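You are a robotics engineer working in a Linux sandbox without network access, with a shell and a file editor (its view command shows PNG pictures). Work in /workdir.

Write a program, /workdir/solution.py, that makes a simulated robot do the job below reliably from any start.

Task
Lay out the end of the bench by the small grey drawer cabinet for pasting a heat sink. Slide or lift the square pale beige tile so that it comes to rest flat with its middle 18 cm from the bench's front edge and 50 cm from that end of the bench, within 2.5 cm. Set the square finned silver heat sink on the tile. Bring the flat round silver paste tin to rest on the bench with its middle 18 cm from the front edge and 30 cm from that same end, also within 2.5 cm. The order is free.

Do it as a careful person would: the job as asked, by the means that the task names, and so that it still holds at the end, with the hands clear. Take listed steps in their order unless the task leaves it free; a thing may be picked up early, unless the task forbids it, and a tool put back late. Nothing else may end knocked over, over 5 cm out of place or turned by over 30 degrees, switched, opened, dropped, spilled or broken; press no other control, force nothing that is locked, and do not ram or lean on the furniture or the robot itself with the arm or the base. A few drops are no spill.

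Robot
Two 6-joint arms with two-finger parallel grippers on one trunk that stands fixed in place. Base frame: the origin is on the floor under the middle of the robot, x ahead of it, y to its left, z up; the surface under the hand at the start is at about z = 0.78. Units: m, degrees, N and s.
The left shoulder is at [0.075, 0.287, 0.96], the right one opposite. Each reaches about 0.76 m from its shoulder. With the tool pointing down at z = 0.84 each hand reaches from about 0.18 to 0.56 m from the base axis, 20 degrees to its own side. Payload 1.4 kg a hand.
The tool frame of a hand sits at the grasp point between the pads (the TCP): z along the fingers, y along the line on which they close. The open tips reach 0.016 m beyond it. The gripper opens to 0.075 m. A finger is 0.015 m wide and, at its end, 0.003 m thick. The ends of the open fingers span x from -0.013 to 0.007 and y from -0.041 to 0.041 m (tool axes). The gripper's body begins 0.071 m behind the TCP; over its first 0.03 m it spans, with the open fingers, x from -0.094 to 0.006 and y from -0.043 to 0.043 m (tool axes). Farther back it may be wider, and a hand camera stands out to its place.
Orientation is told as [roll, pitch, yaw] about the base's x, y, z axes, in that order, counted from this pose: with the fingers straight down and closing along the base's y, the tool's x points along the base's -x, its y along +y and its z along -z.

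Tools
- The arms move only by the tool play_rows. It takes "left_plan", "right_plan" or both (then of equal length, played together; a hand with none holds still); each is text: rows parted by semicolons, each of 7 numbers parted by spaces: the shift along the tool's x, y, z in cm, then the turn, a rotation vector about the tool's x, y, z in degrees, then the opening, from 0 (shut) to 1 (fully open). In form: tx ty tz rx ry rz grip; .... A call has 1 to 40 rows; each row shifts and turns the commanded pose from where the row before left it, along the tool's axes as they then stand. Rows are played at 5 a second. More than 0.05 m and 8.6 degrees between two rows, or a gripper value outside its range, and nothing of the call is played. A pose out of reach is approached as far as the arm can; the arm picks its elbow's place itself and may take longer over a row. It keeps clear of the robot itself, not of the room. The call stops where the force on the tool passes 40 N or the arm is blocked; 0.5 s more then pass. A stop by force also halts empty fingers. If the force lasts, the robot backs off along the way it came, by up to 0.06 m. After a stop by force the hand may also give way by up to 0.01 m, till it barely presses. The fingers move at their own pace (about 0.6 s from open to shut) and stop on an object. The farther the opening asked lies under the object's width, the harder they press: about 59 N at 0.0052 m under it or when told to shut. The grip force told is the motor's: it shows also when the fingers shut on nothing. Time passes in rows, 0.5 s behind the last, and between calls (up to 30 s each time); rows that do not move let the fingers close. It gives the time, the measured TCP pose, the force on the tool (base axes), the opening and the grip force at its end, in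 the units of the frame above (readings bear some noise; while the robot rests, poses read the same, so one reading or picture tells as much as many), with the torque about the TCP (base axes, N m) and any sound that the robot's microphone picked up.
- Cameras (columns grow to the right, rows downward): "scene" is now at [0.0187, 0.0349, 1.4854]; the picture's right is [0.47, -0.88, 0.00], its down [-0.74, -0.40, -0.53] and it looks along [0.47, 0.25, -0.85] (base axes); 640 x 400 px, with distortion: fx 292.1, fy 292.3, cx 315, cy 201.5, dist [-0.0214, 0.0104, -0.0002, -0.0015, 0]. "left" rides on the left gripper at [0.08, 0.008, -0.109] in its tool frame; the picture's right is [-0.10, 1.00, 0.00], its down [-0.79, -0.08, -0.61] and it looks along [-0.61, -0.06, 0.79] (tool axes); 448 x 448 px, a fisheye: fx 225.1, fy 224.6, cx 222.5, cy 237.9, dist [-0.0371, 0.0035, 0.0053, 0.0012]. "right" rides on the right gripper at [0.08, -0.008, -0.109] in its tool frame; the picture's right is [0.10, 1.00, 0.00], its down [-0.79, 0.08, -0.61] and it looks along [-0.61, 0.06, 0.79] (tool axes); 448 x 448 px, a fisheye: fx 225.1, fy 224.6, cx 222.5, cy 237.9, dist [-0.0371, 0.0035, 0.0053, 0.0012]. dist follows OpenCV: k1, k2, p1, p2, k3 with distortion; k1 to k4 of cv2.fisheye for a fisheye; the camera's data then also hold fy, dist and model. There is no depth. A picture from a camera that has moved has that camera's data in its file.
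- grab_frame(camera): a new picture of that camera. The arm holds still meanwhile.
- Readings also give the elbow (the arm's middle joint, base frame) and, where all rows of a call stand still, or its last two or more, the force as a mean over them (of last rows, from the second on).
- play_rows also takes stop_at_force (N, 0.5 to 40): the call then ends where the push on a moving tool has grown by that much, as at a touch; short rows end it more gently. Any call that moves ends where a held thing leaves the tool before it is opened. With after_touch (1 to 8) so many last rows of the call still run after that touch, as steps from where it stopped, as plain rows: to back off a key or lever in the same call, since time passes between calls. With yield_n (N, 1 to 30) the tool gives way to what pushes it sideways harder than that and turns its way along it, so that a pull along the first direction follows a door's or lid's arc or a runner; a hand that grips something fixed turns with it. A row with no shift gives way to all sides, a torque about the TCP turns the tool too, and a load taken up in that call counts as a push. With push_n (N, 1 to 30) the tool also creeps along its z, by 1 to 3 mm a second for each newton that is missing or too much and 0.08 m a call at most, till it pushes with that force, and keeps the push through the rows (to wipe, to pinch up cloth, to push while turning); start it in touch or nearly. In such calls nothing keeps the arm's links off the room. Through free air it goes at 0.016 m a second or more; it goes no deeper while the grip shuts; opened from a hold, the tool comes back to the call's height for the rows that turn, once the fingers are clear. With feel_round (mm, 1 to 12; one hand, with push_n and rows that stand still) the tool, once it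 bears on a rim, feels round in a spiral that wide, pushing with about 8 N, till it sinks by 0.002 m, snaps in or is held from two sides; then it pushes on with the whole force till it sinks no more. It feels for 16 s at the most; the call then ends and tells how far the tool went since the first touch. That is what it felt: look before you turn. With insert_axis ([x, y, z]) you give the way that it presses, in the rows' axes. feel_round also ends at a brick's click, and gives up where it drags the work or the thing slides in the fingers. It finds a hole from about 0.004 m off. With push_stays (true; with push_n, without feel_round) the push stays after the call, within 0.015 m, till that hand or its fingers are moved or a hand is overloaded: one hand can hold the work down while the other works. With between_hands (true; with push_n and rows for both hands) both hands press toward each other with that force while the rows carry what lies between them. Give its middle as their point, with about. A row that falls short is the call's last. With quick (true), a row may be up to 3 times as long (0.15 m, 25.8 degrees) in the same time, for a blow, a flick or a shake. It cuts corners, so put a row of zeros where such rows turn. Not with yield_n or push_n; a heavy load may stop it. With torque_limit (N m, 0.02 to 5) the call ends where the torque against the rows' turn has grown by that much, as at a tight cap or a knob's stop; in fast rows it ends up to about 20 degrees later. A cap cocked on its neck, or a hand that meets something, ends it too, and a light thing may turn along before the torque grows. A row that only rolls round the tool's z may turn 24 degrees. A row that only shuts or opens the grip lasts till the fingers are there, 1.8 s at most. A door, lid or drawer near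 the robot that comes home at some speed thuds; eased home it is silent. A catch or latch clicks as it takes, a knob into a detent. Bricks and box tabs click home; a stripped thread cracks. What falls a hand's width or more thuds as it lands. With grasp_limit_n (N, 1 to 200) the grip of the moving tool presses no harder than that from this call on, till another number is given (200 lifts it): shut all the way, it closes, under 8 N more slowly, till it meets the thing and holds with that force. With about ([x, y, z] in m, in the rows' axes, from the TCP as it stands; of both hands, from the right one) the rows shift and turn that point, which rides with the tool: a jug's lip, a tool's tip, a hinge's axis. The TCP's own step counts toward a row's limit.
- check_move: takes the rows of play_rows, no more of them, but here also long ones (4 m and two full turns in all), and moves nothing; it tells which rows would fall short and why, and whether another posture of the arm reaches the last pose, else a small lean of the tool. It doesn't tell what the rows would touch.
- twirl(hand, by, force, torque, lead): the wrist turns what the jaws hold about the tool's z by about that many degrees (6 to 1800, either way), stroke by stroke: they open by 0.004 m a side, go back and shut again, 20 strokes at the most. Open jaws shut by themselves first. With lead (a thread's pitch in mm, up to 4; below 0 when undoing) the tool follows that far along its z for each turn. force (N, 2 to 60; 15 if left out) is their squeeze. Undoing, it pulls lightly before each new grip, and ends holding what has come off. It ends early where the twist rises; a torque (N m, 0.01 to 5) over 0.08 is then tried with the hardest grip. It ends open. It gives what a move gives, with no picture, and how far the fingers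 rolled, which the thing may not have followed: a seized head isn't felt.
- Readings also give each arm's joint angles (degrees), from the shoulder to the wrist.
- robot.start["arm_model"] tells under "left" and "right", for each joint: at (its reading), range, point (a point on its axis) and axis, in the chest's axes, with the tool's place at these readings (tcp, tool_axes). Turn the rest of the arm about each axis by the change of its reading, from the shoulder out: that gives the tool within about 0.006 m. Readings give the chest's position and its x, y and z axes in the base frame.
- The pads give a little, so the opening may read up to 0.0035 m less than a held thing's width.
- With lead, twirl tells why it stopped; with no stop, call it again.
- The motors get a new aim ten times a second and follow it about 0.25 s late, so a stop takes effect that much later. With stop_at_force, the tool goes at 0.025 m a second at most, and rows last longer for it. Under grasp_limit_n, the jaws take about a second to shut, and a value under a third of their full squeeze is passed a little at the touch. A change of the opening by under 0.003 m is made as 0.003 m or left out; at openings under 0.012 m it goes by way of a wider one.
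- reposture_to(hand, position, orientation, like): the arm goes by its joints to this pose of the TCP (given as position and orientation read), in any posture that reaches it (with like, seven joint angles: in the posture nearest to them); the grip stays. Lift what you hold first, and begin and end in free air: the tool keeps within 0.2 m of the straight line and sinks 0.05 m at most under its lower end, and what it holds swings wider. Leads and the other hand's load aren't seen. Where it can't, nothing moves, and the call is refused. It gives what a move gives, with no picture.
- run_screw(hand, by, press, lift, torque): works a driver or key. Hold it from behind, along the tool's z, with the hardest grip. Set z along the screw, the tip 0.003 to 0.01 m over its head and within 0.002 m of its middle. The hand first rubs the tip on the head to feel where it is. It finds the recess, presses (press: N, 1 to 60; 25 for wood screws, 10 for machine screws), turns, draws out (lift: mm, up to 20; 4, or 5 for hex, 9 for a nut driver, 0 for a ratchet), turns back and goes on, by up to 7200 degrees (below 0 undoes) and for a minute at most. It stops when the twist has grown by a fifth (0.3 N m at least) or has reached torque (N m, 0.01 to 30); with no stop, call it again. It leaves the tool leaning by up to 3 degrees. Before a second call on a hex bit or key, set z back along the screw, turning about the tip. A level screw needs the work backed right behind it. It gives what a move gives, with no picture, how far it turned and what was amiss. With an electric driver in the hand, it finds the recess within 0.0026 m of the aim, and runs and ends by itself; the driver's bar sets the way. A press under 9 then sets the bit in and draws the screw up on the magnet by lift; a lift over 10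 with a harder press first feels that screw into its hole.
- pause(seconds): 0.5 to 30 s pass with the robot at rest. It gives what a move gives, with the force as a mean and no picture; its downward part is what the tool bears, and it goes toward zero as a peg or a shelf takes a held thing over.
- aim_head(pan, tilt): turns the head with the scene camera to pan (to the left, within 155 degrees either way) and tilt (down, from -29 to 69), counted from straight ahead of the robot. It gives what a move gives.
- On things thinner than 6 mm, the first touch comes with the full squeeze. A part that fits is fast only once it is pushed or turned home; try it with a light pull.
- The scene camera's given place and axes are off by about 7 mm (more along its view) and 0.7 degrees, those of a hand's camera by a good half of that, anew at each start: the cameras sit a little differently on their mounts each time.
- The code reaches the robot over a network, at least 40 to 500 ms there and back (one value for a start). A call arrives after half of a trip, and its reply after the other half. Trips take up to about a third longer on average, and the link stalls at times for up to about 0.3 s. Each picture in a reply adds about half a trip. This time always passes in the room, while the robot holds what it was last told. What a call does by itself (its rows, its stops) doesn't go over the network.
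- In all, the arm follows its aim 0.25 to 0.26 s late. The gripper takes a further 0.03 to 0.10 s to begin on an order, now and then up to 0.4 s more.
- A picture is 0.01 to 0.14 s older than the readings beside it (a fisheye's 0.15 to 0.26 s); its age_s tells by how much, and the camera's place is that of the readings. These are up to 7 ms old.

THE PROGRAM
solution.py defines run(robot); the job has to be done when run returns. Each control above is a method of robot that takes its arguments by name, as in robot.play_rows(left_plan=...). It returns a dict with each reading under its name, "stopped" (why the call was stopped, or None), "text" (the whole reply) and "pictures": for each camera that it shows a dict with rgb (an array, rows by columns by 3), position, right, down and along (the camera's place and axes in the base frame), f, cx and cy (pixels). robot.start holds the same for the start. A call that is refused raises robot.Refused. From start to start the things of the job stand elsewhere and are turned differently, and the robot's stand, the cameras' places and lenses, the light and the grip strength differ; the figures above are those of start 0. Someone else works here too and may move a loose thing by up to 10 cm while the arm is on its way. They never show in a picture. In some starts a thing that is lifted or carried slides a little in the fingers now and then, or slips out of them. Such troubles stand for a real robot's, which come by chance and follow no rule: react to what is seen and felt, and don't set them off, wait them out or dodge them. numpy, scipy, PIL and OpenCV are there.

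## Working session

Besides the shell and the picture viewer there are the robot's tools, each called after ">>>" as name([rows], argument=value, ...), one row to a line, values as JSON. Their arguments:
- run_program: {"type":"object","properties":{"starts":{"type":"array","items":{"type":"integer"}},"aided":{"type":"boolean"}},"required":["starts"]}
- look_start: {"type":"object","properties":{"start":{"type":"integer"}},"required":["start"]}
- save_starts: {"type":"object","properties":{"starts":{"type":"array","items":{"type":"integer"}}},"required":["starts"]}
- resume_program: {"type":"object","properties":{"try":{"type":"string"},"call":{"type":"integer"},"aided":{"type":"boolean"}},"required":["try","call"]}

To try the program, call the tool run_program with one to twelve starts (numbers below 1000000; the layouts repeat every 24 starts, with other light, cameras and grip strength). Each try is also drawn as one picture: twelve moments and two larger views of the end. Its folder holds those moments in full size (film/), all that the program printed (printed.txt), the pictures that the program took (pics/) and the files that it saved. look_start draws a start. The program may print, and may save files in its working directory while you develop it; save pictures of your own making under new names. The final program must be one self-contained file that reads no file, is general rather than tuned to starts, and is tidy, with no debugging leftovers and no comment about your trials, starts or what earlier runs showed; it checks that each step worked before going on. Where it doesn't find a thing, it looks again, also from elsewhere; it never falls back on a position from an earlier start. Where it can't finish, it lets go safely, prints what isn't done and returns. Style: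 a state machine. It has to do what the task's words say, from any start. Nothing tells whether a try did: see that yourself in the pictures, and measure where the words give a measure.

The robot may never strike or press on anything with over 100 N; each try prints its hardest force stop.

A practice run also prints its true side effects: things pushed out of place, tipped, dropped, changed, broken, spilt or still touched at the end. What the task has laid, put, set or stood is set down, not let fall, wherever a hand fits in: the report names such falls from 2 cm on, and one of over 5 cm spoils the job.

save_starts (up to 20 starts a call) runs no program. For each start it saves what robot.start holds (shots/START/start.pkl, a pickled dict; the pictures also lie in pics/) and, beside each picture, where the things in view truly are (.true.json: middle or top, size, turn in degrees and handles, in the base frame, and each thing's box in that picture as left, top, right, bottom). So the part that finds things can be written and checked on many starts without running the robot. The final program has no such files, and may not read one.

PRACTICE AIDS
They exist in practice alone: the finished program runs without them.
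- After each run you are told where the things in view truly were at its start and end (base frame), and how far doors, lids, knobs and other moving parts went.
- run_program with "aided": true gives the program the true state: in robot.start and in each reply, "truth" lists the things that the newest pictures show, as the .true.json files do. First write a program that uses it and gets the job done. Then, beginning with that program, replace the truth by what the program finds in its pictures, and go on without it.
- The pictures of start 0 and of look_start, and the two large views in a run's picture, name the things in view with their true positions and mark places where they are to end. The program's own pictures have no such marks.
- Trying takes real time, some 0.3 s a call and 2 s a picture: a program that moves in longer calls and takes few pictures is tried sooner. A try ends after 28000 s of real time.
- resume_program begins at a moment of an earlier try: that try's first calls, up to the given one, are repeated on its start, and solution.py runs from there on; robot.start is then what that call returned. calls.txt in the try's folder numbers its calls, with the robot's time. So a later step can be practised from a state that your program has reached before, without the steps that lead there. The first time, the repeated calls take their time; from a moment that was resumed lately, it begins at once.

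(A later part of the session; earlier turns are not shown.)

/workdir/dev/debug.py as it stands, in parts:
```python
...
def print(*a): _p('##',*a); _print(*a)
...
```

>>> run_program(starts=[85,86,87,88,89,90,91,92,93,94,95,96])

```text
start 85: the program ran to its end; ended at 158 s after 97 calls; force stops 0; side effects: none; picture: runs/033_start85/film.png
truly, at the start (base frame, m): ceramic tile middle [0.377, 0.073, 0.784], turned 172.0 degrees; repair bench middle [0.934, -1.06, 0.39], turned -180.0 degrees; spare heat sink middle [0.508, 0.258, 0.791], turned 166.0 degrees; thermal paste tin middle [0.511, 0.155, 0.789], turned 70.0 degrees; job card middle [0.625, -0.11, 0.78], turned -99.0 degrees; grey block battery middle [0.605, -0.288, 0.803], turned -172.0 degrees; top left small parts cabinet drawer middle [0.655, 0.22, 1.028], slid to 0.0 (shut 0.0, open 0.125); second left small parts cabinet drawer middle [0.655, 0.22, 0.955], slid to 0.0 (shut 0.0, open 0.125); third left small parts cabinet drawer middle [0.655, 0.22, 0.882], slid to 0.0 (shut 0.0, open 0.125); button board middle [0.68, -0.22, 0.786], turned -163.0 degrees; bottom left small parts cabinet drawer middle [0.655, 0.22, 0.809], slid to 0.0 (shut 0.0, open 0.125)
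truly, at the end (base frame, m): ceramic tile middle [0.465, -0.189, 0.784], turned 158.0 degrees; repair bench middle [0.934, -1.06, 0.39], turned -180.0 degrees; spare heat sink middle [0.466, -0.191, 0.799], turned 142.0 degrees; thermal paste tin middle [0.469, 0.013, 0.789], turned 70.0 degrees
truly, parts that move: top left small parts cabinet drawer slides from 0 (shut) to 125 (open) mm: 0 at the start, 0 to 0 on the way, 0 at the end; second left small parts cabinet drawer slides from 0 (shut) to 125 (open) mm: 0 at the start, 0 to 0 on the way, 0 at the end; third left small parts cabinet drawer slides from 0 (shut) to 125 (open) mm: 0 at the start, 0 to 0 on the way, 0 at the end; bottom left small parts cabinet drawer slides from 0 (shut) to 125 (open) mm: 0 at the start, 0 to 0 on the way, 0 at the end; third second small parts cabinet drawer slides from 0 (shut) to 125 (open) mm: 0 at the start, 0 to 0 on the way, 0 at the end; bottom second small parts cabinet drawer slides from 0 (shut) to 125 (open) mm: 0 at the start, 0 to 0 on the way, 0 at the end; second second small parts cabinet drawer slides from 0 (shut) to 125 (open) mm: 0 at the start, 0 to 0 on the way, 0 at the end; top second small parts cabinet drawer slides from 0 (shut) to 125 (open) mm: 0 at the start, 0 to 0 on the way, 0 at the end
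Trouble in approach: the tile seems to have been moved

start 86: the program ran to its end; ended at 207 s after 136 calls; force stops 0; side effects: none; picture: runs/033_start86/film.png
truly, at the start (base frame, m): ceramic tile middle [0.317, 0.086, 0.784], turned 131.0 degrees; repair bench middle [0.884, -1.06, 0.39], turned 180.0 degrees; spare heat sink middle [0.443, 0.209, 0.791], turned -86.0 degrees; thermal paste tin middle [0.508, 0.027, 0.789], turned 106.0 degrees; second left small parts cabinet drawer middle [0.605, 0.22, 0.955], slid to 0.0 (shut 0.0, open 0.125); top left small parts cabinet drawer middle [0.605, 0.22, 1.028], slid to 0.0 (shut 0.0, open 0.125); third left small parts cabinet drawer middle [0.605, 0.22, 0.882], slid to 0.0 (shut 0.0, open 0.125); spare capacitor middle [0.61, 0.181, 0.872], turned 171.0 degrees; job card middle [0.575, -0.11, 0.78], turned -99.0 degrees; bottom left small parts cabinet drawer middle [0.605, 0.22, 0.809], slid to 0.0 (shut 0.0, open 0.125); grey block battery middle [0.555, -0.288, 0.803], turned -172.0 degrees; second second small parts cabinet drawer middle [0.702, 0.22, 0.955], slid to 0.0 (shut 0.0, open 0.125); top second small parts cabinet drawer middle [0.702, 0.22, 1.028], slid to 0.0 (shut 0.0, open 0.125); button board middle [0.63, -0.22, 0.786], turned -163.0 degrees; third second small parts cabinet drawer middle [0.702, 0.22, 0.882], slid to 0.0 (shut 0.0, open 0.125); bottom second small parts cabinet drawer middle [0.702, 0.22, 0.809], slid to 0.0 (shut 0.0, open 0.125)
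truly, at the end (base frame, m): ceramic tile middle [0.424, -0.2, 0.784], turned 146.0 degrees; repair bench middle [0.884, -1.06, 0.39], turned 180.0 degrees; spare heat sink middle [0.425, -0.202, 0.799], turned -129.0 degrees; thermal paste tin middle [0.429, 0.002, 0.789], turned 95.0 degrees; grey block battery middle [0.555, -0.288, 0.803], turned -172.0 degrees; top left small parts cabinet drawer middle [0.605, 0.22, 1.028], slid to 0.0 (shut 0.0, open 0.125); second left small parts cabinet drawer middle [0.605, 0.22, 0.955], slid to 0.0 (shut 0.0, open 0.125); third left small parts cabinet drawer middle [0.605, 0.22, 0.882], slid to 0.0 (shut 0.0, open 0.125)
truly, parts that move: second left small parts cabinet drawer slides from 0 (shut) to 125 (open) mm: 0 at the start, 0 to 0 on the way, 0 at the end; top left small parts cabinet drawer slides from 0 (shut) to 125 (open) mm: 0 at the start, 0 to 0 on the way, 0 at the end; third left small parts cabinet drawer slides from 0 (shut) to 125 (open) mm: 0 at the start, 0 to 0 on the way, 0 at the end; bottom left small parts cabinet drawer slides from 0 (shut) to 125 (open) mm: 0 at the start, 0 to 0 on the way, 0 at the end; second second small parts cabinet drawer slides from 0 (shut) to 125 (open) mm: 0 at the start, 0 to 0 on the way, 0 at the end; top second small parts cabinet drawer slides from 0 (shut) to 125 (open) mm: 0 at the start, 0 to 0 on the way, 0 at the end; third second small parts cabinet drawer slides from 0 (shut) to 125 (open) mm: 0 at the start, 0 to 0 on the way, 0 at the end; bottom second small parts cabinet drawer slides from 0 (shut) to 125 (open) mm: 0 at the start, 0 to 0 on the way, 0 at the end
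Trouble in approach: the tile seems to have been moved

start 87: the program ran to its end; ended at 168 s after 90 calls; force stops 0; side effects: none; picture: runs/033_start87/film.png
truly, at the start (base frame, m): ceramic tile middle [0.343, 0.012, 0.784], turned -148.0 degrees; repair bench middle [0.934, -1.01, 0.39], turned 180.0 degrees; spare heat sink middle [0.516, 0.264, 0.791], turned 34.0 degrees; thermal paste tin middle [0.472, 0.161, 0.789], turned 77.0 degrees; second left small parts cabinet drawer middle [0.655, 0.27, 0.955], slid to 0.0 (shut 0.0, open 0.125); top left small parts cabinet drawer middle [0.655, 0.27, 1.028], slid to 0.0 (shut 0.0, open 0.125); third left small parts cabinet drawer middle [0.655, 0.27, 0.882], slid to 0.0 (shut 0.0, open 0.125); grey block battery middle [0.605, -0.238, 0.803], turned -172.0 degrees; job card middle [0.625, -0.06, 0.78], turned -99.0 degrees; bottom left small parts cabinet drawer middle [0.655, 0.27, 0.809], slid to 0.0 (shut 0.0, open 0.125); button board middle [0.68, -0.17, 0.786], turned -163.0 degrees; purple block battery middle [0.668, -0.288, 0.803], turned 142.0 degrees; second second small parts cabinet drawer middle [0.752, 0.27, 0.955], slid to 0.0 (shut 0.0, open 0.125); top second small parts cabinet drawer middle [0.752, 0.27, 1.028], slid to 0.0 (shut 0.0, open 0.125); third second small parts cabinet drawer middle [0.752, 0.27, 0.882], slid to 0.0 (shut 0.0, open 0.125); green block battery middle [0.705, -0.245, 0.803], turned -155.0 degrees
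truly, at the end (base frame, m): ceramic tile middle [0.465, -0.135, 0.784], turned -164.0 degrees; repair bench middle [0.934, -1.01, 0.39], turned 180.0 degrees; spare heat sink middle [0.463, -0.138, 0.799], turned -67.0 degrees; thermal paste tin middle [0.463, 0.061, 0.789], turned 77.0 degrees
truly, parts that move: second left small parts cabinet drawer slides from 0 (shut) to 125 (open) mm: 0 at the start, 0 to 0 on the way, 0 at the end; top left small parts cabinet drawer slides from 0 (shut) to 125 (open) mm: 0 at the start, 0 to 0 on the way, 0 at the end; third left small parts cabinet drawer slides from 0 (shut) to 125 (open) mm: 0 at the start, 0 to 0 on the way, 0 at the end; bottom left small parts cabinet drawer slides from 0 (shut) to 125 (open) mm: 0 at the start, 0 to 0 on the way, 0 at the end; second second small parts cabinet drawer slides from 0 (shut) to 125 (open) mm: 0 at the start, 0 to 0 on the way, 0 at the end; top second small parts cabinet drawer slides from 0 (shut) to 125 (open) mm: 0 at the start, 0 to 0 on the way, 0 at the end; third second small parts cabinet drawer slides from 0 (shut) to 125 (open) mm: 0 at the start, 0 to 0 on the way, 0 at the end; bottom second small parts cabinet drawer slides from 0 (shut) to 125 (open) mm: 0 at the start, 0 to 0 on the way, 0 at the end
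Trouble in approach: the tile seems to have been moved

start 88: the program ran to its end; ended at 182 s after 103 calls; force stops 0; side effects: none; picture: runs/033_start88/film.png
truly, at the start (base frame, m): ceramic tile middle [0.432, -0.008, 0.784], turned -116.0 degrees; repair bench middle [0.934, -1.06, 0.39], turned 180.0 degrees; spare heat sink middle [0.557, 0.158, 0.791], turned -12.0 degrees; thermal paste tin middle [0.581, 0.072, 0.789], turned 82.0 degrees; second left small parts cabinet drawer middle [0.655, 0.22, 0.955], slid to 0.0 (shut 0.0, open 0.125); top left small parts cabinet drawer middle [0.655, 0.22, 1.028], slid to 0.0 (shut 0.0, open 0.125); third left small parts cabinet drawer middle [0.655, 0.22, 0.882], slid to 0.0 (shut 0.0, open 0.125); bottom left small parts cabinet drawer middle [0.655, 0.22, 0.809], slid to 0.0 (shut 0.0, open 0.125); grey block battery middle [0.605, -0.288, 0.803], turned -172.0 degrees; job card middle [0.625, -0.11, 0.78], turned -99.0 degrees; second second small parts cabinet drawer middle [0.752, 0.22, 0.955], slid to 0.0 (shut 0.0, open 0.125); top second small parts cabinet drawer middle [0.752, 0.22, 1.028], slid to 0.0 (shut 0.0, open 0.125); third second small parts cabinet drawer middle [0.752, 0.22, 0.882], slid to 0.0 (shut 0.0, open 0.125); bottom second small parts cabinet drawer middle [0.752, 0.22, 0.809], slid to 0.0 (shut 0.0, open 0.125); button board middle [0.68, -0.22, 0.786], turned -163.0 degrees
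truly, at the end (base frame, m): ceramic tile middle [0.466, -0.191, 0.784], turned -124.0 degrees; repair bench middle [0.934, -1.06, 0.39], turned 180.0 degrees; spare heat sink middle [0.468, -0.192, 0.799], turned -36.0 degrees; thermal paste tin middle [0.473, 0.007, 0.789], turned 82.0 degrees
truly, parts that move: second left small parts cabinet drawer slides from 0 (shut) to 125 (open) mm: 0 at the start, 0 to 0 on the way, 0 at the end; top left small parts cabinet drawer slides from 0 (shut) to 125 (open) mm: 0 at the start, 0 to 0 on the way, 0 at the end; third left small parts cabinet drawer slides from 0 (shut) to 125 (open) mm: 0 at the start, 0 to 0 on the way, 0 at the end; bottom left small parts cabinet drawer slides from 0 (shut) to 125 (open) mm: 0 at the start, 0 to 0 on the way, 0 at the end; second second small parts cabinet drawer slides from 0 (shut) to 125 (open) mm: 0 at the start, 0 to 0 on the way, 0 at the end; top second small parts cabinet drawer slides from 0 (shut) to 125 (open) mm: 0 at the start, 0 to 0 on the way, 0 at the end; third second small parts cabinet drawer slides from 0 (shut) to 125 (open) mm: 0 at the start, 0 to 0 on the way, 0 at the end; bottom second small parts cabinet drawer slides from 0 (shut) to 125 (open) mm: 0 at the start, 0 to 0 on the way, 0 at the end
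Trouble in approach: the tile seems to have been moved

start 89: the program ran to its end; ended at 267 s after 158 calls; force stops 0; side effects: none; picture: runs/033_start89/film.png
truly, at the start (base frame, m): ceramic tile middle [0.547, -0.015, 0.784], turned -180.0 degrees; repair bench middle [0.984, -1.06, 0.39], turned 180.0 degrees; spare heat sink middle [0.591, 0.271, 0.791], turned -160.0 degrees; thermal paste tin middle [0.63, 0.111, 0.789], turned -170.0 degrees; second left small parts cabinet drawer middle [0.705, 0.22, 0.955], slid to 0.0 (shut 0.0, open 0.125); top left small parts cabinet drawer middle [0.705, 0.22, 1.028], slid to 0.0 (shut 0.0, open 0.125); job card middle [0.675, -0.11, 0.78], turned -99.0 degrees; grey block battery middle [0.655, -0.288, 0.803], turned -172.0 degrees; bottom left small parts cabinet drawer middle [0.705, 0.22, 0.809], slid to 0.0 (shut 0.0, open 0.125)
truly, at the end (base frame, m): ceramic tile middle [0.525, -0.2, 0.784], turned -170.0 degrees; repair bench middle [0.984, -1.06, 0.39], turned 180.0 degrees; spare heat sink middle [0.527, -0.2, 0.799], turned -172.0 degrees; thermal paste tin middle [0.525, 0.003, 0.789], turned -164.0 degrees
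truly, parts that move: second left small parts cabinet drawer slides from 0 (shut) to 125 (open) mm: 0 at the start, 0 to 0 on the way, 0 at the end; top left small parts cabinet drawer slides from 0 (shut) to 125 (open) mm: 0 at the start, 0 to 0 on the way, 0 at the end; bottom left small parts cabinet drawer slides from 0 (shut) to 125 (open) mm: 0 at the start, 0 to 0 on the way, 0 at the end; third left small parts cabinet drawer slides from 0 (shut) to 125 (open) mm: 0 at the start, 0 to 0 on the way, 0 at the end; third second small parts cabinet drawer slides from 0 (shut) to 125 (open) mm: 0 at the start, 0 to 0 on the way, 0 at the end; bottom second small parts cabinet drawer slides from 0 (shut) to 125 (open) mm: 0 at the start, 0 to 0 on the way, 0 at the end; second second small parts cabinet drawer slides from 0 (shut) to 125 (open) mm: 0 at the start, 0 to 0 on the way, 0 at the end; top second small parts cabinet drawer slides from 0 (shut) to 125 (open) mm: 0 at the start, 0 to 0 on the way, 0 at the end
Trouble in carry: stopped in row 8 (left hand): the held thing left the tool; the commanded pose is now the measured one

start 90: the program ran to its end; ended at 200 s after 112 calls; force stops 0; side effects: none; picture: runs/033_start90/film.png
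truly, at the start (base frame, m): ceramic tile middle [0.372, -0.062, 0.784], turned 1.0 degrees; repair bench middle [0.934, -1.06, 0.39], turned -180.0 degrees; spare heat sink middle [0.56, 0.274, 0.791], turned 112.0 degrees; thermal paste tin middle [0.544, 0.159, 0.789], turned -162.0 degrees; job card middle [0.625, -0.11, 0.78], turned -99.0 degrees; second left small parts cabinet drawer middle [0.655, 0.22, 0.955], slid to 0.0 (shut 0.0, open 0.125); top left small parts cabinet drawer middle [0.655, 0.22, 1.028], slid to 0.0 (shut 0.0, open 0.125); third left small parts cabinet drawer middle [0.655, 0.22, 0.882], slid to 0.0 (shut 0.0, open 0.125); grey block battery middle [0.605, -0.288, 0.803], turned -172.0 degrees; bottom left small parts cabinet drawer middle [0.655, 0.22, 0.809], slid to 0.0 (shut 0.0, open 0.125); button board middle [0.68, -0.22, 0.786], turned -163.0 degrees
truly, at the end (base frame, m): ceramic tile middle [0.47, -0.193, 0.784], turned -9.0 degrees; repair bench middle [0.934, -1.06, 0.39], turned -180.0 degrees; spare heat sink middle [0.474, -0.193, 0.799], turned 53.0 degrees; thermal paste tin middle [0.475, 0.012, 0.789], turned -176.0 degrees
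truly, parts that move: second left small parts cabinet drawer slides from 0 (shut) to 125 (open) mm: 0 at the start, 0 to 0 on the way, 0 at the end; top left small parts cabinet drawer slides from 0 (shut) to 125 (open) mm: 0 at the start, 0 to 0 on the way, 0 at the end; third left small parts cabinet drawer slides from 0 (shut) to 125 (open) mm: 0 at the start, 0 to 0 on the way, 0 at the end; bottom left small parts cabinet drawer slides from 0 (shut) to 125 (open) mm: 0 at the start, 0 to 0 on the way, 0 at the end; third second small parts cabinet drawer slides from 0 (shut) to 125 (open) mm: 0 at the start, 0 to 0 on the way, 0 at the end; bottom second small parts cabinet drawer slides from 0 (shut) to 125 (open) mm: 0 at the start, 0 to 0 on the way, 0 at the end; second second small parts cabinet drawer slides from 0 (shut) to 125 (open) mm: 0 at the start, 0 to 0 on the way, 0 at the end
Trouble in approach: the tile seems to have been moved

start 91: the program ran to its end; ended at 192 s after 113 calls; force stops 0; side effects: none; picture: runs/033_start91/film.png
truly, at the start (base frame, m): ceramic tile middle [0.403, 0.063, 0.784], turned 123.0 degrees; repair bench middle [0.934, -1.06, 0.39], turned 180.0 degrees; spare heat sink middle [0.559, 0.215, 0.791], turned 96.0 degrees; thermal paste tin middle [0.524, 0.074, 0.789], turned 106.0 degrees; top left small parts cabinet drawer middle [0.655, 0.22, 1.028], slid to 0.0 (shut 0.0, open 0.125); second left small parts cabinet drawer middle [0.655, 0.22, 0.955], slid to 0.0 (shut 0.0, open 0.125); grey block battery middle [0.605, -0.288, 0.803], turned -172.0 degrees; job card middle [0.625, -0.11, 0.78], turned -99.0 degrees; third left small parts cabinet drawer middle [0.655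, 0.22, 0.882], slid to 0.0 (shut 0.0, open 0.125); bottom left small parts cabinet drawer middle [0.655, 0.22, 0.809], slid to 0.0 (shut 0.0, open 0.125); button board middle [0.68, -0.22, 0.786], turned -163.0 degrees; purple block battery middle [0.668, -0.338, 0.803], turned 142.0 degrees
truly, at the end (base frame, m): ceramic tile middle [0.474, -0.197, 0.784], turned 117.0 degrees; repair bench middle [0.934, -1.06, 0.39], turned 180.0 degrees; spare heat sink middle [0.477, -0.2, 0.799], turned 31.0 degrees; thermal paste tin middle [0.473, 0.012, 0.789], turned 106.0 degrees
truly, parts that move: top left small parts cabinet drawer slides from 0 (shut) to 125 (open) mm: 0 at the start, 0 to 0 on the way, 0 at the end; second left small parts cabinet drawer slides from 0 (shut) to 125 (open) mm: 0 at the start, 0 to 0 on the way, 0 at the end; third left small parts cabinet drawer slides from 0 (shut) to 125 (open) mm: 0 at the start, 0 to 0 on the way, 0 at the end; bottom left small parts cabinet drawer slides from 0 (shut) to 125 (open) mm: 0 at the start, 0 to 0 on the way, 0 at the end; third second small parts cabinet drawer slides from 0 (shut) to 125 (open) mm: 0 at the start, 0 to 0 on the way, 0 at the end; bottom second small parts cabinet drawer slides from 0 (shut) to 125 (open) mm: 0 at the start, 0 to 0 on the way, 0 at the end; second second small parts cabinet drawer slides from 0 (shut) to 125 (open) mm: 0 at the start, 0 to 0 on the way, 0 at the end; top second small parts cabinet drawer slides from 0 (shut) to 125 (open) mm: 0 at the start, 0 to 0 on the way, 0 at the end
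Trouble in approach: the tile isn't where it was

start 92: the program ran to its end; ended at 162 s after 90 calls; force stops 0; side effects: none; picture: runs/033_start92/film.png
truly, at the start (base frame, m): ceramic tile middle [0.341, -0.004, 0.784], turned 92.0 degrees; repair bench middle [0.934, -1.01, 0.39], turned -180.0 degrees; spare heat sink middle [0.508, 0.323, 0.791], turned -180.0 degrees; thermal paste tin middle [0.53, 0.214, 0.789], turned -179.0 degrees; second left small parts cabinet drawer middle [0.655, 0.27, 0.955], slid to 0.0 (shut 0.0, open 0.125); top left small parts cabinet drawer middle [0.655, 0.27, 1.028], slid to 0.0 (shut 0.0, open 0.125); third left small parts cabinet drawer middle [0.655, 0.27, 0.882], slid to 0.0 (shut 0.0, open 0.125); bottom left small parts cabinet drawer middle [0.655, 0.27, 0.809], slid to 0.0 (shut 0.0, open 0.125); job card middle [0.625, -0.06, 0.78], turned -99.0 degrees; grey block battery middle [0.605, -0.238, 0.803], turned -172.0 degrees; button board middle [0.68, -0.17, 0.786], turned -163.0 degrees; second second small parts cabinet drawer middle [0.752, 0.27, 0.955], slid to 0.0 (shut 0.0, open 0.125); top second small parts cabinet drawer middle [0.752, 0.27, 1.028], slid to 0.0 (shut 0.0, open 0.125); third second small parts cabinet drawer middle [0.752, 0.27, 0.882], slid to 0.0 (shut 0.0, open 0.125); purple block battery middle [0.668, -0.288, 0.803], turned 142.0 degrees; bottom second small parts cabinet drawer middle [0.752, 0.27, 0.809], slid to 0.0 (shut 0.0, open 0.125)
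truly, at the end (base frame, m): ceramic tile middle [0.473, -0.148, 0.784], turned 90.0 degrees; repair bench middle [0.934, -1.01, 0.39], turned -180.0 degrees; spare heat sink middle [0.473, -0.151, 0.799], turned 151.0 degrees; thermal paste tin middle [0.47, 0.059, 0.789], turned -179.0 degrees
truly, parts that move: second left small parts cabinet drawer slides from 0 (shut) to 125 (open) mm: 0 at the start, 0 to 0 on the way, 0 at the end; top left small parts cabinet drawer slides from 0 (shut) to 125 (open) mm: 0 at the start, 0 to 0 on the way, 0 at the end; third left small parts cabinet drawer slides from 0 (shut) to 125 (open) mm: 0 at the start, 0 to 0 on the way, 0 at the end; bottom left small parts cabinet drawer slides from 0 (shut) to 125 (open) mm: 0 at the start, 0 to 0 on the way, 0 at the end; second second small parts cabinet drawer slides from 0 (shut) to 125 (open) mm: 0 at the start, 0 to 0 on the way, 0 at the end; top second small parts cabinet drawer slides from 0 (shut) to 125 (open) mm: 0 at the start, 0 to 0 on the way, 0 at the end; third second small parts cabinet drawer slides from 0 (shut) to 125 (open) mm: 0 at the start, 0 to 0 on the way, 0 at the end; bottom second small parts cabinet drawer slides from 0 (shut) to 125 (open) mm: 0 at the start, 0 to 0 on the way, 0 at the end
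Trouble in approach: the paste tin seems to have been moved

start 93: the program ran to its end; ended at 142 s after 92 calls; force stops 0; side effects: none; picture: runs/033_start93/film.png
truly, at the start (base frame, m): ceramic tile middle [0.465, 0.022, 0.784], turned -68.0 degrees; repair bench middle [0.934, -1.06, 0.39], turned 180.0 degrees; spare heat sink middle [0.471, 0.265, 0.791], turned 95.0 degrees; thermal paste tin middle [0.582, 0.112, 0.789], turned 155.0 degrees; job card middle [0.625, -0.11, 0.78], turned -99.0 degrees; second left small parts cabinet drawer middle [0.655, 0.22, 0.955], slid to 0.0 (shut 0.0, open 0.125); top left small parts cabinet drawer middle [0.655, 0.22, 1.028], slid to 0.0 (shut 0.0, open 0.125); grey block battery middle [0.605, -0.288, 0.803], turned -172.0 degrees; third left small parts cabinet drawer middle [0.655, 0.22, 0.882], slid to 0.0 (shut 0.0, open 0.125); bottom left small parts cabinet drawer middle [0.655, 0.22, 0.809], slid to 0.0 (shut 0.0, open 0.125); button board middle [0.68, -0.22, 0.786], turned -163.0 degrees; purple block battery middle [0.668, -0.338, 0.803], turned 142.0 degrees
truly, at the end (base frame, m): ceramic tile middle [0.467, -0.19, 0.784], turned -48.0 degrees; repair bench middle [0.934, -1.06, 0.39], turned 180.0 degrees; spare heat sink middle [0.469, -0.195, 0.799], turned 41.0 degrees; thermal paste tin middle [0.466, 0.006, 0.789], turned 142.0 degrees
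truly, parts that move: second left small parts cabinet drawer slides from 0 (shut) to 125 (open) mm: 0 at the start, 0 to 0 on the way, 0 at the end; top left small parts cabinet drawer slides from 0 (shut) to 125 (open) mm: 0 at the start, 0 to 0 on the way, 0 at the end; third left small parts cabinet drawer slides from 0 (shut) to 125 (open) mm: 0 at the start, 0 to 0 on the way, 0 at the end; bottom left small parts cabinet drawer slides from 0 (shut) to 125 (open) mm: 0 at the start, 0 to 0 on the way, 0 at the end; third second small parts cabinet drawer slides from 0 (shut) to 125 (open) mm: 0 at the start, 0 to 0 on the way, 0 at the end; bottom second small parts cabinet drawer slides from 0 (shut) to 125 (open) mm: 0 at the start, 0 to 0 on the way, 0 at the end; second second small parts cabinet drawer slides from 0 (shut) to 125 (open) mm: 0 at the start, 0 to 0 on the way, 0 at the end; top second small parts cabinet drawer slides from 0 (shut) to 125 (open) mm: 0 at the start, 0 to 0 on the way, 0 at the end

start 94: the program ran to its end; ended at 239 s after 142 calls; force stops 0; side effects: none; picture: runs/033_start94/film.png
truly, at the start (base frame, m): ceramic tile middle [0.37, 0.07, 0.784], turned -137.0 degrees; repair bench middle [0.934, -1.01, 0.39], turned 180.0 degrees; spare heat sink middle [0.531, 0.291, 0.791], turned 116.0 degrees; thermal paste tin middle [0.492, 0.183, 0.789], turned 116.0 degrees; top left small parts cabinet drawer middle [0.655, 0.27, 1.028], slid to 0.0 (shut 0.0, open 0.125); second left small parts cabinet drawer middle [0.655, 0.27, 0.955], slid to 0.0 (shut 0.0, open 0.125); third left small parts cabinet drawer middle [0.655, 0.27, 0.882], slid to 0.0 (shut 0.0, open 0.125); job card middle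 [0.625, -0.06, 0.78], turned -99.0 degrees; grey block battery middle [0.605, -0.238, 0.803], turned -172.0 degrees; bottom left small parts cabinet drawer middle [0.655, 0.27, 0.809], slid to 0.0 (shut 0.0, open 0.125)
truly, at the end (base frame, m): ceramic tile middle [0.472, -0.145, 0.784], turned -127.0 degrees; repair bench middle [0.934, -1.01, 0.39], turned 180.0 degrees; spare heat sink middle [0.481, -0.154, 0.799], turned 57.0 degrees; thermal paste tin middle [0.47, 0.06, 0.789], turned 116.0 degrees
truly, parts that move: top left small parts cabinet drawer slides from 0 (shut) to 125 (open) mm: 0 at the start, 0 to 0 on the way, 0 at the end; second left small parts cabinet drawer slides from 0 (shut) to 125 (open) mm: 0 at the start, 0 to 0 on the way, 0 at the end; third left small parts cabinet drawer slides from 0 (shut) to 125 (open) mm: 0 at the start, 0 to 0 on the way, 0 at the end; bottom left small parts cabinet drawer slides from 0 (shut) to 125 (open) mm: 0 at the start, 0 to 0 on the way, 0 at the end; third second small parts cabinet drawer slides from 0 (shut) to 125 (open) mm: 0 at the start, 0 to 0 on the way, 0 at the end; bottom second small parts cabinet drawer slides from 0 (shut) to 125 (open) mm: 0 at the start, 0 to 0 on the way, 0 at the end; cooling fan rotor turns from 0 (shut) to 360 (open) degrees: -0 at the start, -0 to -0 on the way, -0 at the end; second second small parts cabinet drawer slides from 0 (shut) to 125 (open) mm: 0 at the start, 0 to 0 on the way, 0 at the end

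start 95: the program ran to its end; ended at 179 s after 118 calls; force stops 0; side effects: none; picture: runs/033_start95/film.png
truly, at the start (base frame, m): ceramic tile middle [0.426, 0.018, 0.784], turned 20.0 degrees; repair bench middle [0.934, -1.06, 0.39], turned 180.0 degrees; spare heat sink middle [0.484, 0.248, 0.791], turned 90.0 degrees; thermal paste tin middle [0.573, 0.095, 0.789], turned 34.0 degrees; second left small parts cabinet drawer middle [0.655, 0.22, 0.955], slid to 0.0 (shut 0.0, open 0.125); top left small parts cabinet drawer middle [0.655, 0.22, 1.028], slid to 0.0 (shut 0.0, open 0.125); third left small parts cabinet drawer middle [0.655, 0.22, 0.882], slid to 0.0 (shut 0.0, open 0.125); bottom left small parts cabinet drawer middle [0.655, 0.22, 0.809], slid to 0.0 (shut 0.0, open 0.125); job card middle [0.625, -0.11, 0.78], turned -99.0 degrees; grey block battery middle [0.605, -0.288, 0.803], turned -172.0 degrees; second second small parts cabinet drawer middle [0.752, 0.22, 0.955], slid to 0.0 (shut 0.0, open 0.125); button board middle [0.68, -0.22, 0.786], turned -163.0 degrees; top second small parts cabinet drawer middle [0.752, 0.22, 1.028], slid to 0.0 (shut 0.0, open 0.125); third second small parts cabinet drawer middle [0.752, 0.22, 0.882], slid to 0.0 (shut 0.0, open 0.125); bottom second small parts cabinet drawer middle [0.752, 0.22, 0.809], slid to 0.0 (shut 0.0, open 0.125); purple block battery middle [0.668, -0.338, 0.803], turned 142.0 degrees
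truly, at the end (base frame, m): ceramic tile middle [0.47, -0.19, 0.784], turned 11.0 degrees; repair bench middle [0.934, -1.06, 0.39], turned 180.0 degrees; spare heat sink middle [0.463, -0.191, 0.799], turned 30.0 degrees; thermal paste tin middle [0.466, 0.011, 0.789], turned 34.0 degrees
truly, parts that move: second left small parts cabinet drawer slides from 0 (shut) to 125 (open) mm: 0 at the start, 0 to 0 on the way, 0 at the end; top left small parts cabinet drawer slides from 0 (shut) to 125 (open) mm: 0 at the start, 0 to 0 on the way, 0 at the end; third left small parts cabinet drawer slides from 0 (shut) to 125 (open) mm: 0 at the start, 0 to 0 on the way, 0 at the end; bottom left small parts cabinet drawer slides from 0 (shut) to 125 (open) mm: 0 at the start, 0 to 0 on the way, 0 at the end; second second small parts cabinet drawer slides from 0 (shut) to 125 (open) mm: 0 at the start, 0 to 0 on the way, 0 at the end; top second small parts cabinet drawer slides from 0 (shut) to 125 (open) mm: 0 at the start, 0 to 0 on the way, 0 at the end; third second small parts cabinet drawer slides from 0 (shut) to 125 (open) mm: 0 at the start, 0 to 0 on the way, 0 at the end; bottom second small parts cabinet drawer slides from 0 (shut) to 125 (open) mm: 0 at the start, 0 to 0 on the way, 0 at the end
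Trouble in carry: the heat sink has slid in the fingers

start 96: the program ran to its end; ended at 234 s after 113 calls; force stops 0; side effects: none; picture: runs/033_start96/film.png
truly, at the start (base frame, m): ceramic tile middle [0.49, -0.008, 0.784], turned -57.0 degrees; repair bench middle [0.934, -1.06, 0.39], turned -180.0 degrees; spare heat sink middle [0.527, 0.193, 0.791], turned 118.0 degrees; thermal paste tin middle [0.622, 0.111, 0.789], turned 130.0 degrees; job card middle [0.625, -0.11, 0.78], turned -99.0 degrees; second left small parts cabinet drawer middle [0.655, 0.22, 0.955], slid to 0.0 (shut 0.0, open 0.125); top left small parts cabinet drawer middle [0.655, 0.22, 1.028], slid to 0.0 (shut 0.0, open 0.125); third left small parts cabinet drawer middle [0.655, 0.22, 0.882], slid to 0.0 (shut 0.0, open 0.125); grey block battery middle [0.605, -0.288, 0.803], turned -172.0 degrees; bottom left small parts cabinet drawer middle [0.655, 0.22, 0.809], slid to 0.0 (shut 0.0, open 0.125)
truly, at the end (base frame, m): ceramic tile middle [0.464, -0.188, 0.784], turned -60.0 degrees; repair bench middle [0.934, -1.06, 0.39], turned -180.0 degrees; spare heat sink middle [0.467, -0.188, 0.799], turned 29.0 degrees; thermal paste tin middle [0.467, 0.008, 0.789], turned 121.0 degrees
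truly, parts that move: second left small parts cabinet drawer slides from 0 (shut) to 125 (open) mm: 0 at the start, 0 to 0 on the way, 0 at the end; top left small parts cabinet drawer slides from 0 (shut) to 125 (open) mm: 0 at the start, 0 to 0 on the way, 0 at the end; third left small parts cabinet drawer slides from 0 (shut) to 125 (open) mm: 0 at the start, 0 to 0 on the way, 0 at the end; bottom left small parts cabinet drawer slides from 0 (shut) to 125 (open) mm: 0 at the start, 0 to 0 on the way, 0 at the end; third second small parts cabinet drawer slides from 0 (shut) to 125 (open) mm: 0 at the start, 0 to 0 on the way, 0 at the end; bottom second small parts cabinet drawer slides from 0 (shut) to 125 (open) mm: 0 at the start, 0 to 0 on the way, 0 at the end; second second small parts cabinet drawer slides from 0 (shut) to 125 (open) mm: 0 at the start, 0 to 0 on the way, 0 at the end; top second small parts cabinet drawer slides from 0 (shut) to 125 (open) mm: 0 at the start, 0 to 0 on the way, 0 at the end
Trouble in approach: the tile seems to have been moved
Trouble in carry: the heat sink has slid in the fingers
```

```bash
cd /workdir && cat > /tmp/m.py <<'E'
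import numpy as np
R={85:((.934,-1.06),(.465,-.189),(.466,-.191),(.469,.013)),
86:((.884,-1.06),(.424,-.2),(.425,-.202),(.429,.002)),
87:((.934,-1.01),(.465,-.135),(.463,-.138),(.463,.061)),
88:((.934,-1.06),(.466,-.191),(.468,-.192),(.473,.007)),
89:((.984,-1.06),(.525,-.2),(.527,-.2),(.525,.003)),
90:((.934,-1.06),(.47,-.193),(.474,-.193),(.475,.012)),
91:((.934,-1.06),(.474,-.197),(.477,-.2),(.473,.012)),
92:((.934,-1.01),(.473,-.148),(.473,-.151),(.47,.059)),
93:((.934,-1.06),(.467,-.19),(.469,-.195),(.466,.006)),
94:((.934,-1.01),(.472,-.145),(.481,-.154),(.47,.06)),
95:((.934,-1.06),(.47,-.19),(.463,-.191),(.466,.011)),
96:((.934,-1.06),(.464,-.188),(.467,-.188),(.467,.008))}
for s,(b,t,k,n) in R.items():
    b,t,k,n=map(np.array,(b,t,k,n))
    print(s,'tile %.0f mm'%(1e3*np.linalg.norm(t-b-[-.464,.87])),'tin %.0f mm'%(1e3*np.linalg.norm(n-b-[-.464,1.07])),'sink-tile %.0f mm'%(1e3*np.linalg.norm(k-t)))
E
python3 /tmp/m.py; for s in 85 86 89 94 96; do echo == $s; cat runs/033_start$s/printed.txt; done; cat runs/033_start89/calls.txt | cut -c1-150 | sed -n 1,170p | awk 'NR%1==0' | grep -n -i -E "stop|left the" 
```

```text
85 tile 5 mm tin 3 mm sink-tile 2 mm
86 tile 11 mm tin 12 mm sink-tile 2 mm
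87 tile 7 mm tin 7 mm sink-tile 4 mm
88 tile 4 mm tin 4 mm sink-tile 2 mm
89 tile 11 mm tin 9 mm sink-tile 2 mm
90 tile 3 mm tin 5 mm sink-tile 4 mm
91 tile 8 mm tin 4 mm sink-tile 4 mm
92 tile 9 mm tin 1 mm sink-tile 3 mm
93 tile 3 mm tin 6 mm sink-tile 5 mm
94 tile 5 mm tin 0 mm sink-tile 13 mm
95 tile 0 mm tin 4 mm sink-tile 7 mm
96 tile 6 mm tin 4 mm sink-tile 3 mm
== 85
Trouble in approach: the tile seems to have been moved
== 86
Trouble in approach: the tile seems to have been moved
== 89
Trouble in carry: stopped in row 8 (left hand): the held thing left the tool; the commanded pose is now the measured one
== 94
== 96
Trouble in approach: the tile seems to have been moved
Trouble in carry: the heat sink has slid in the fingers
```

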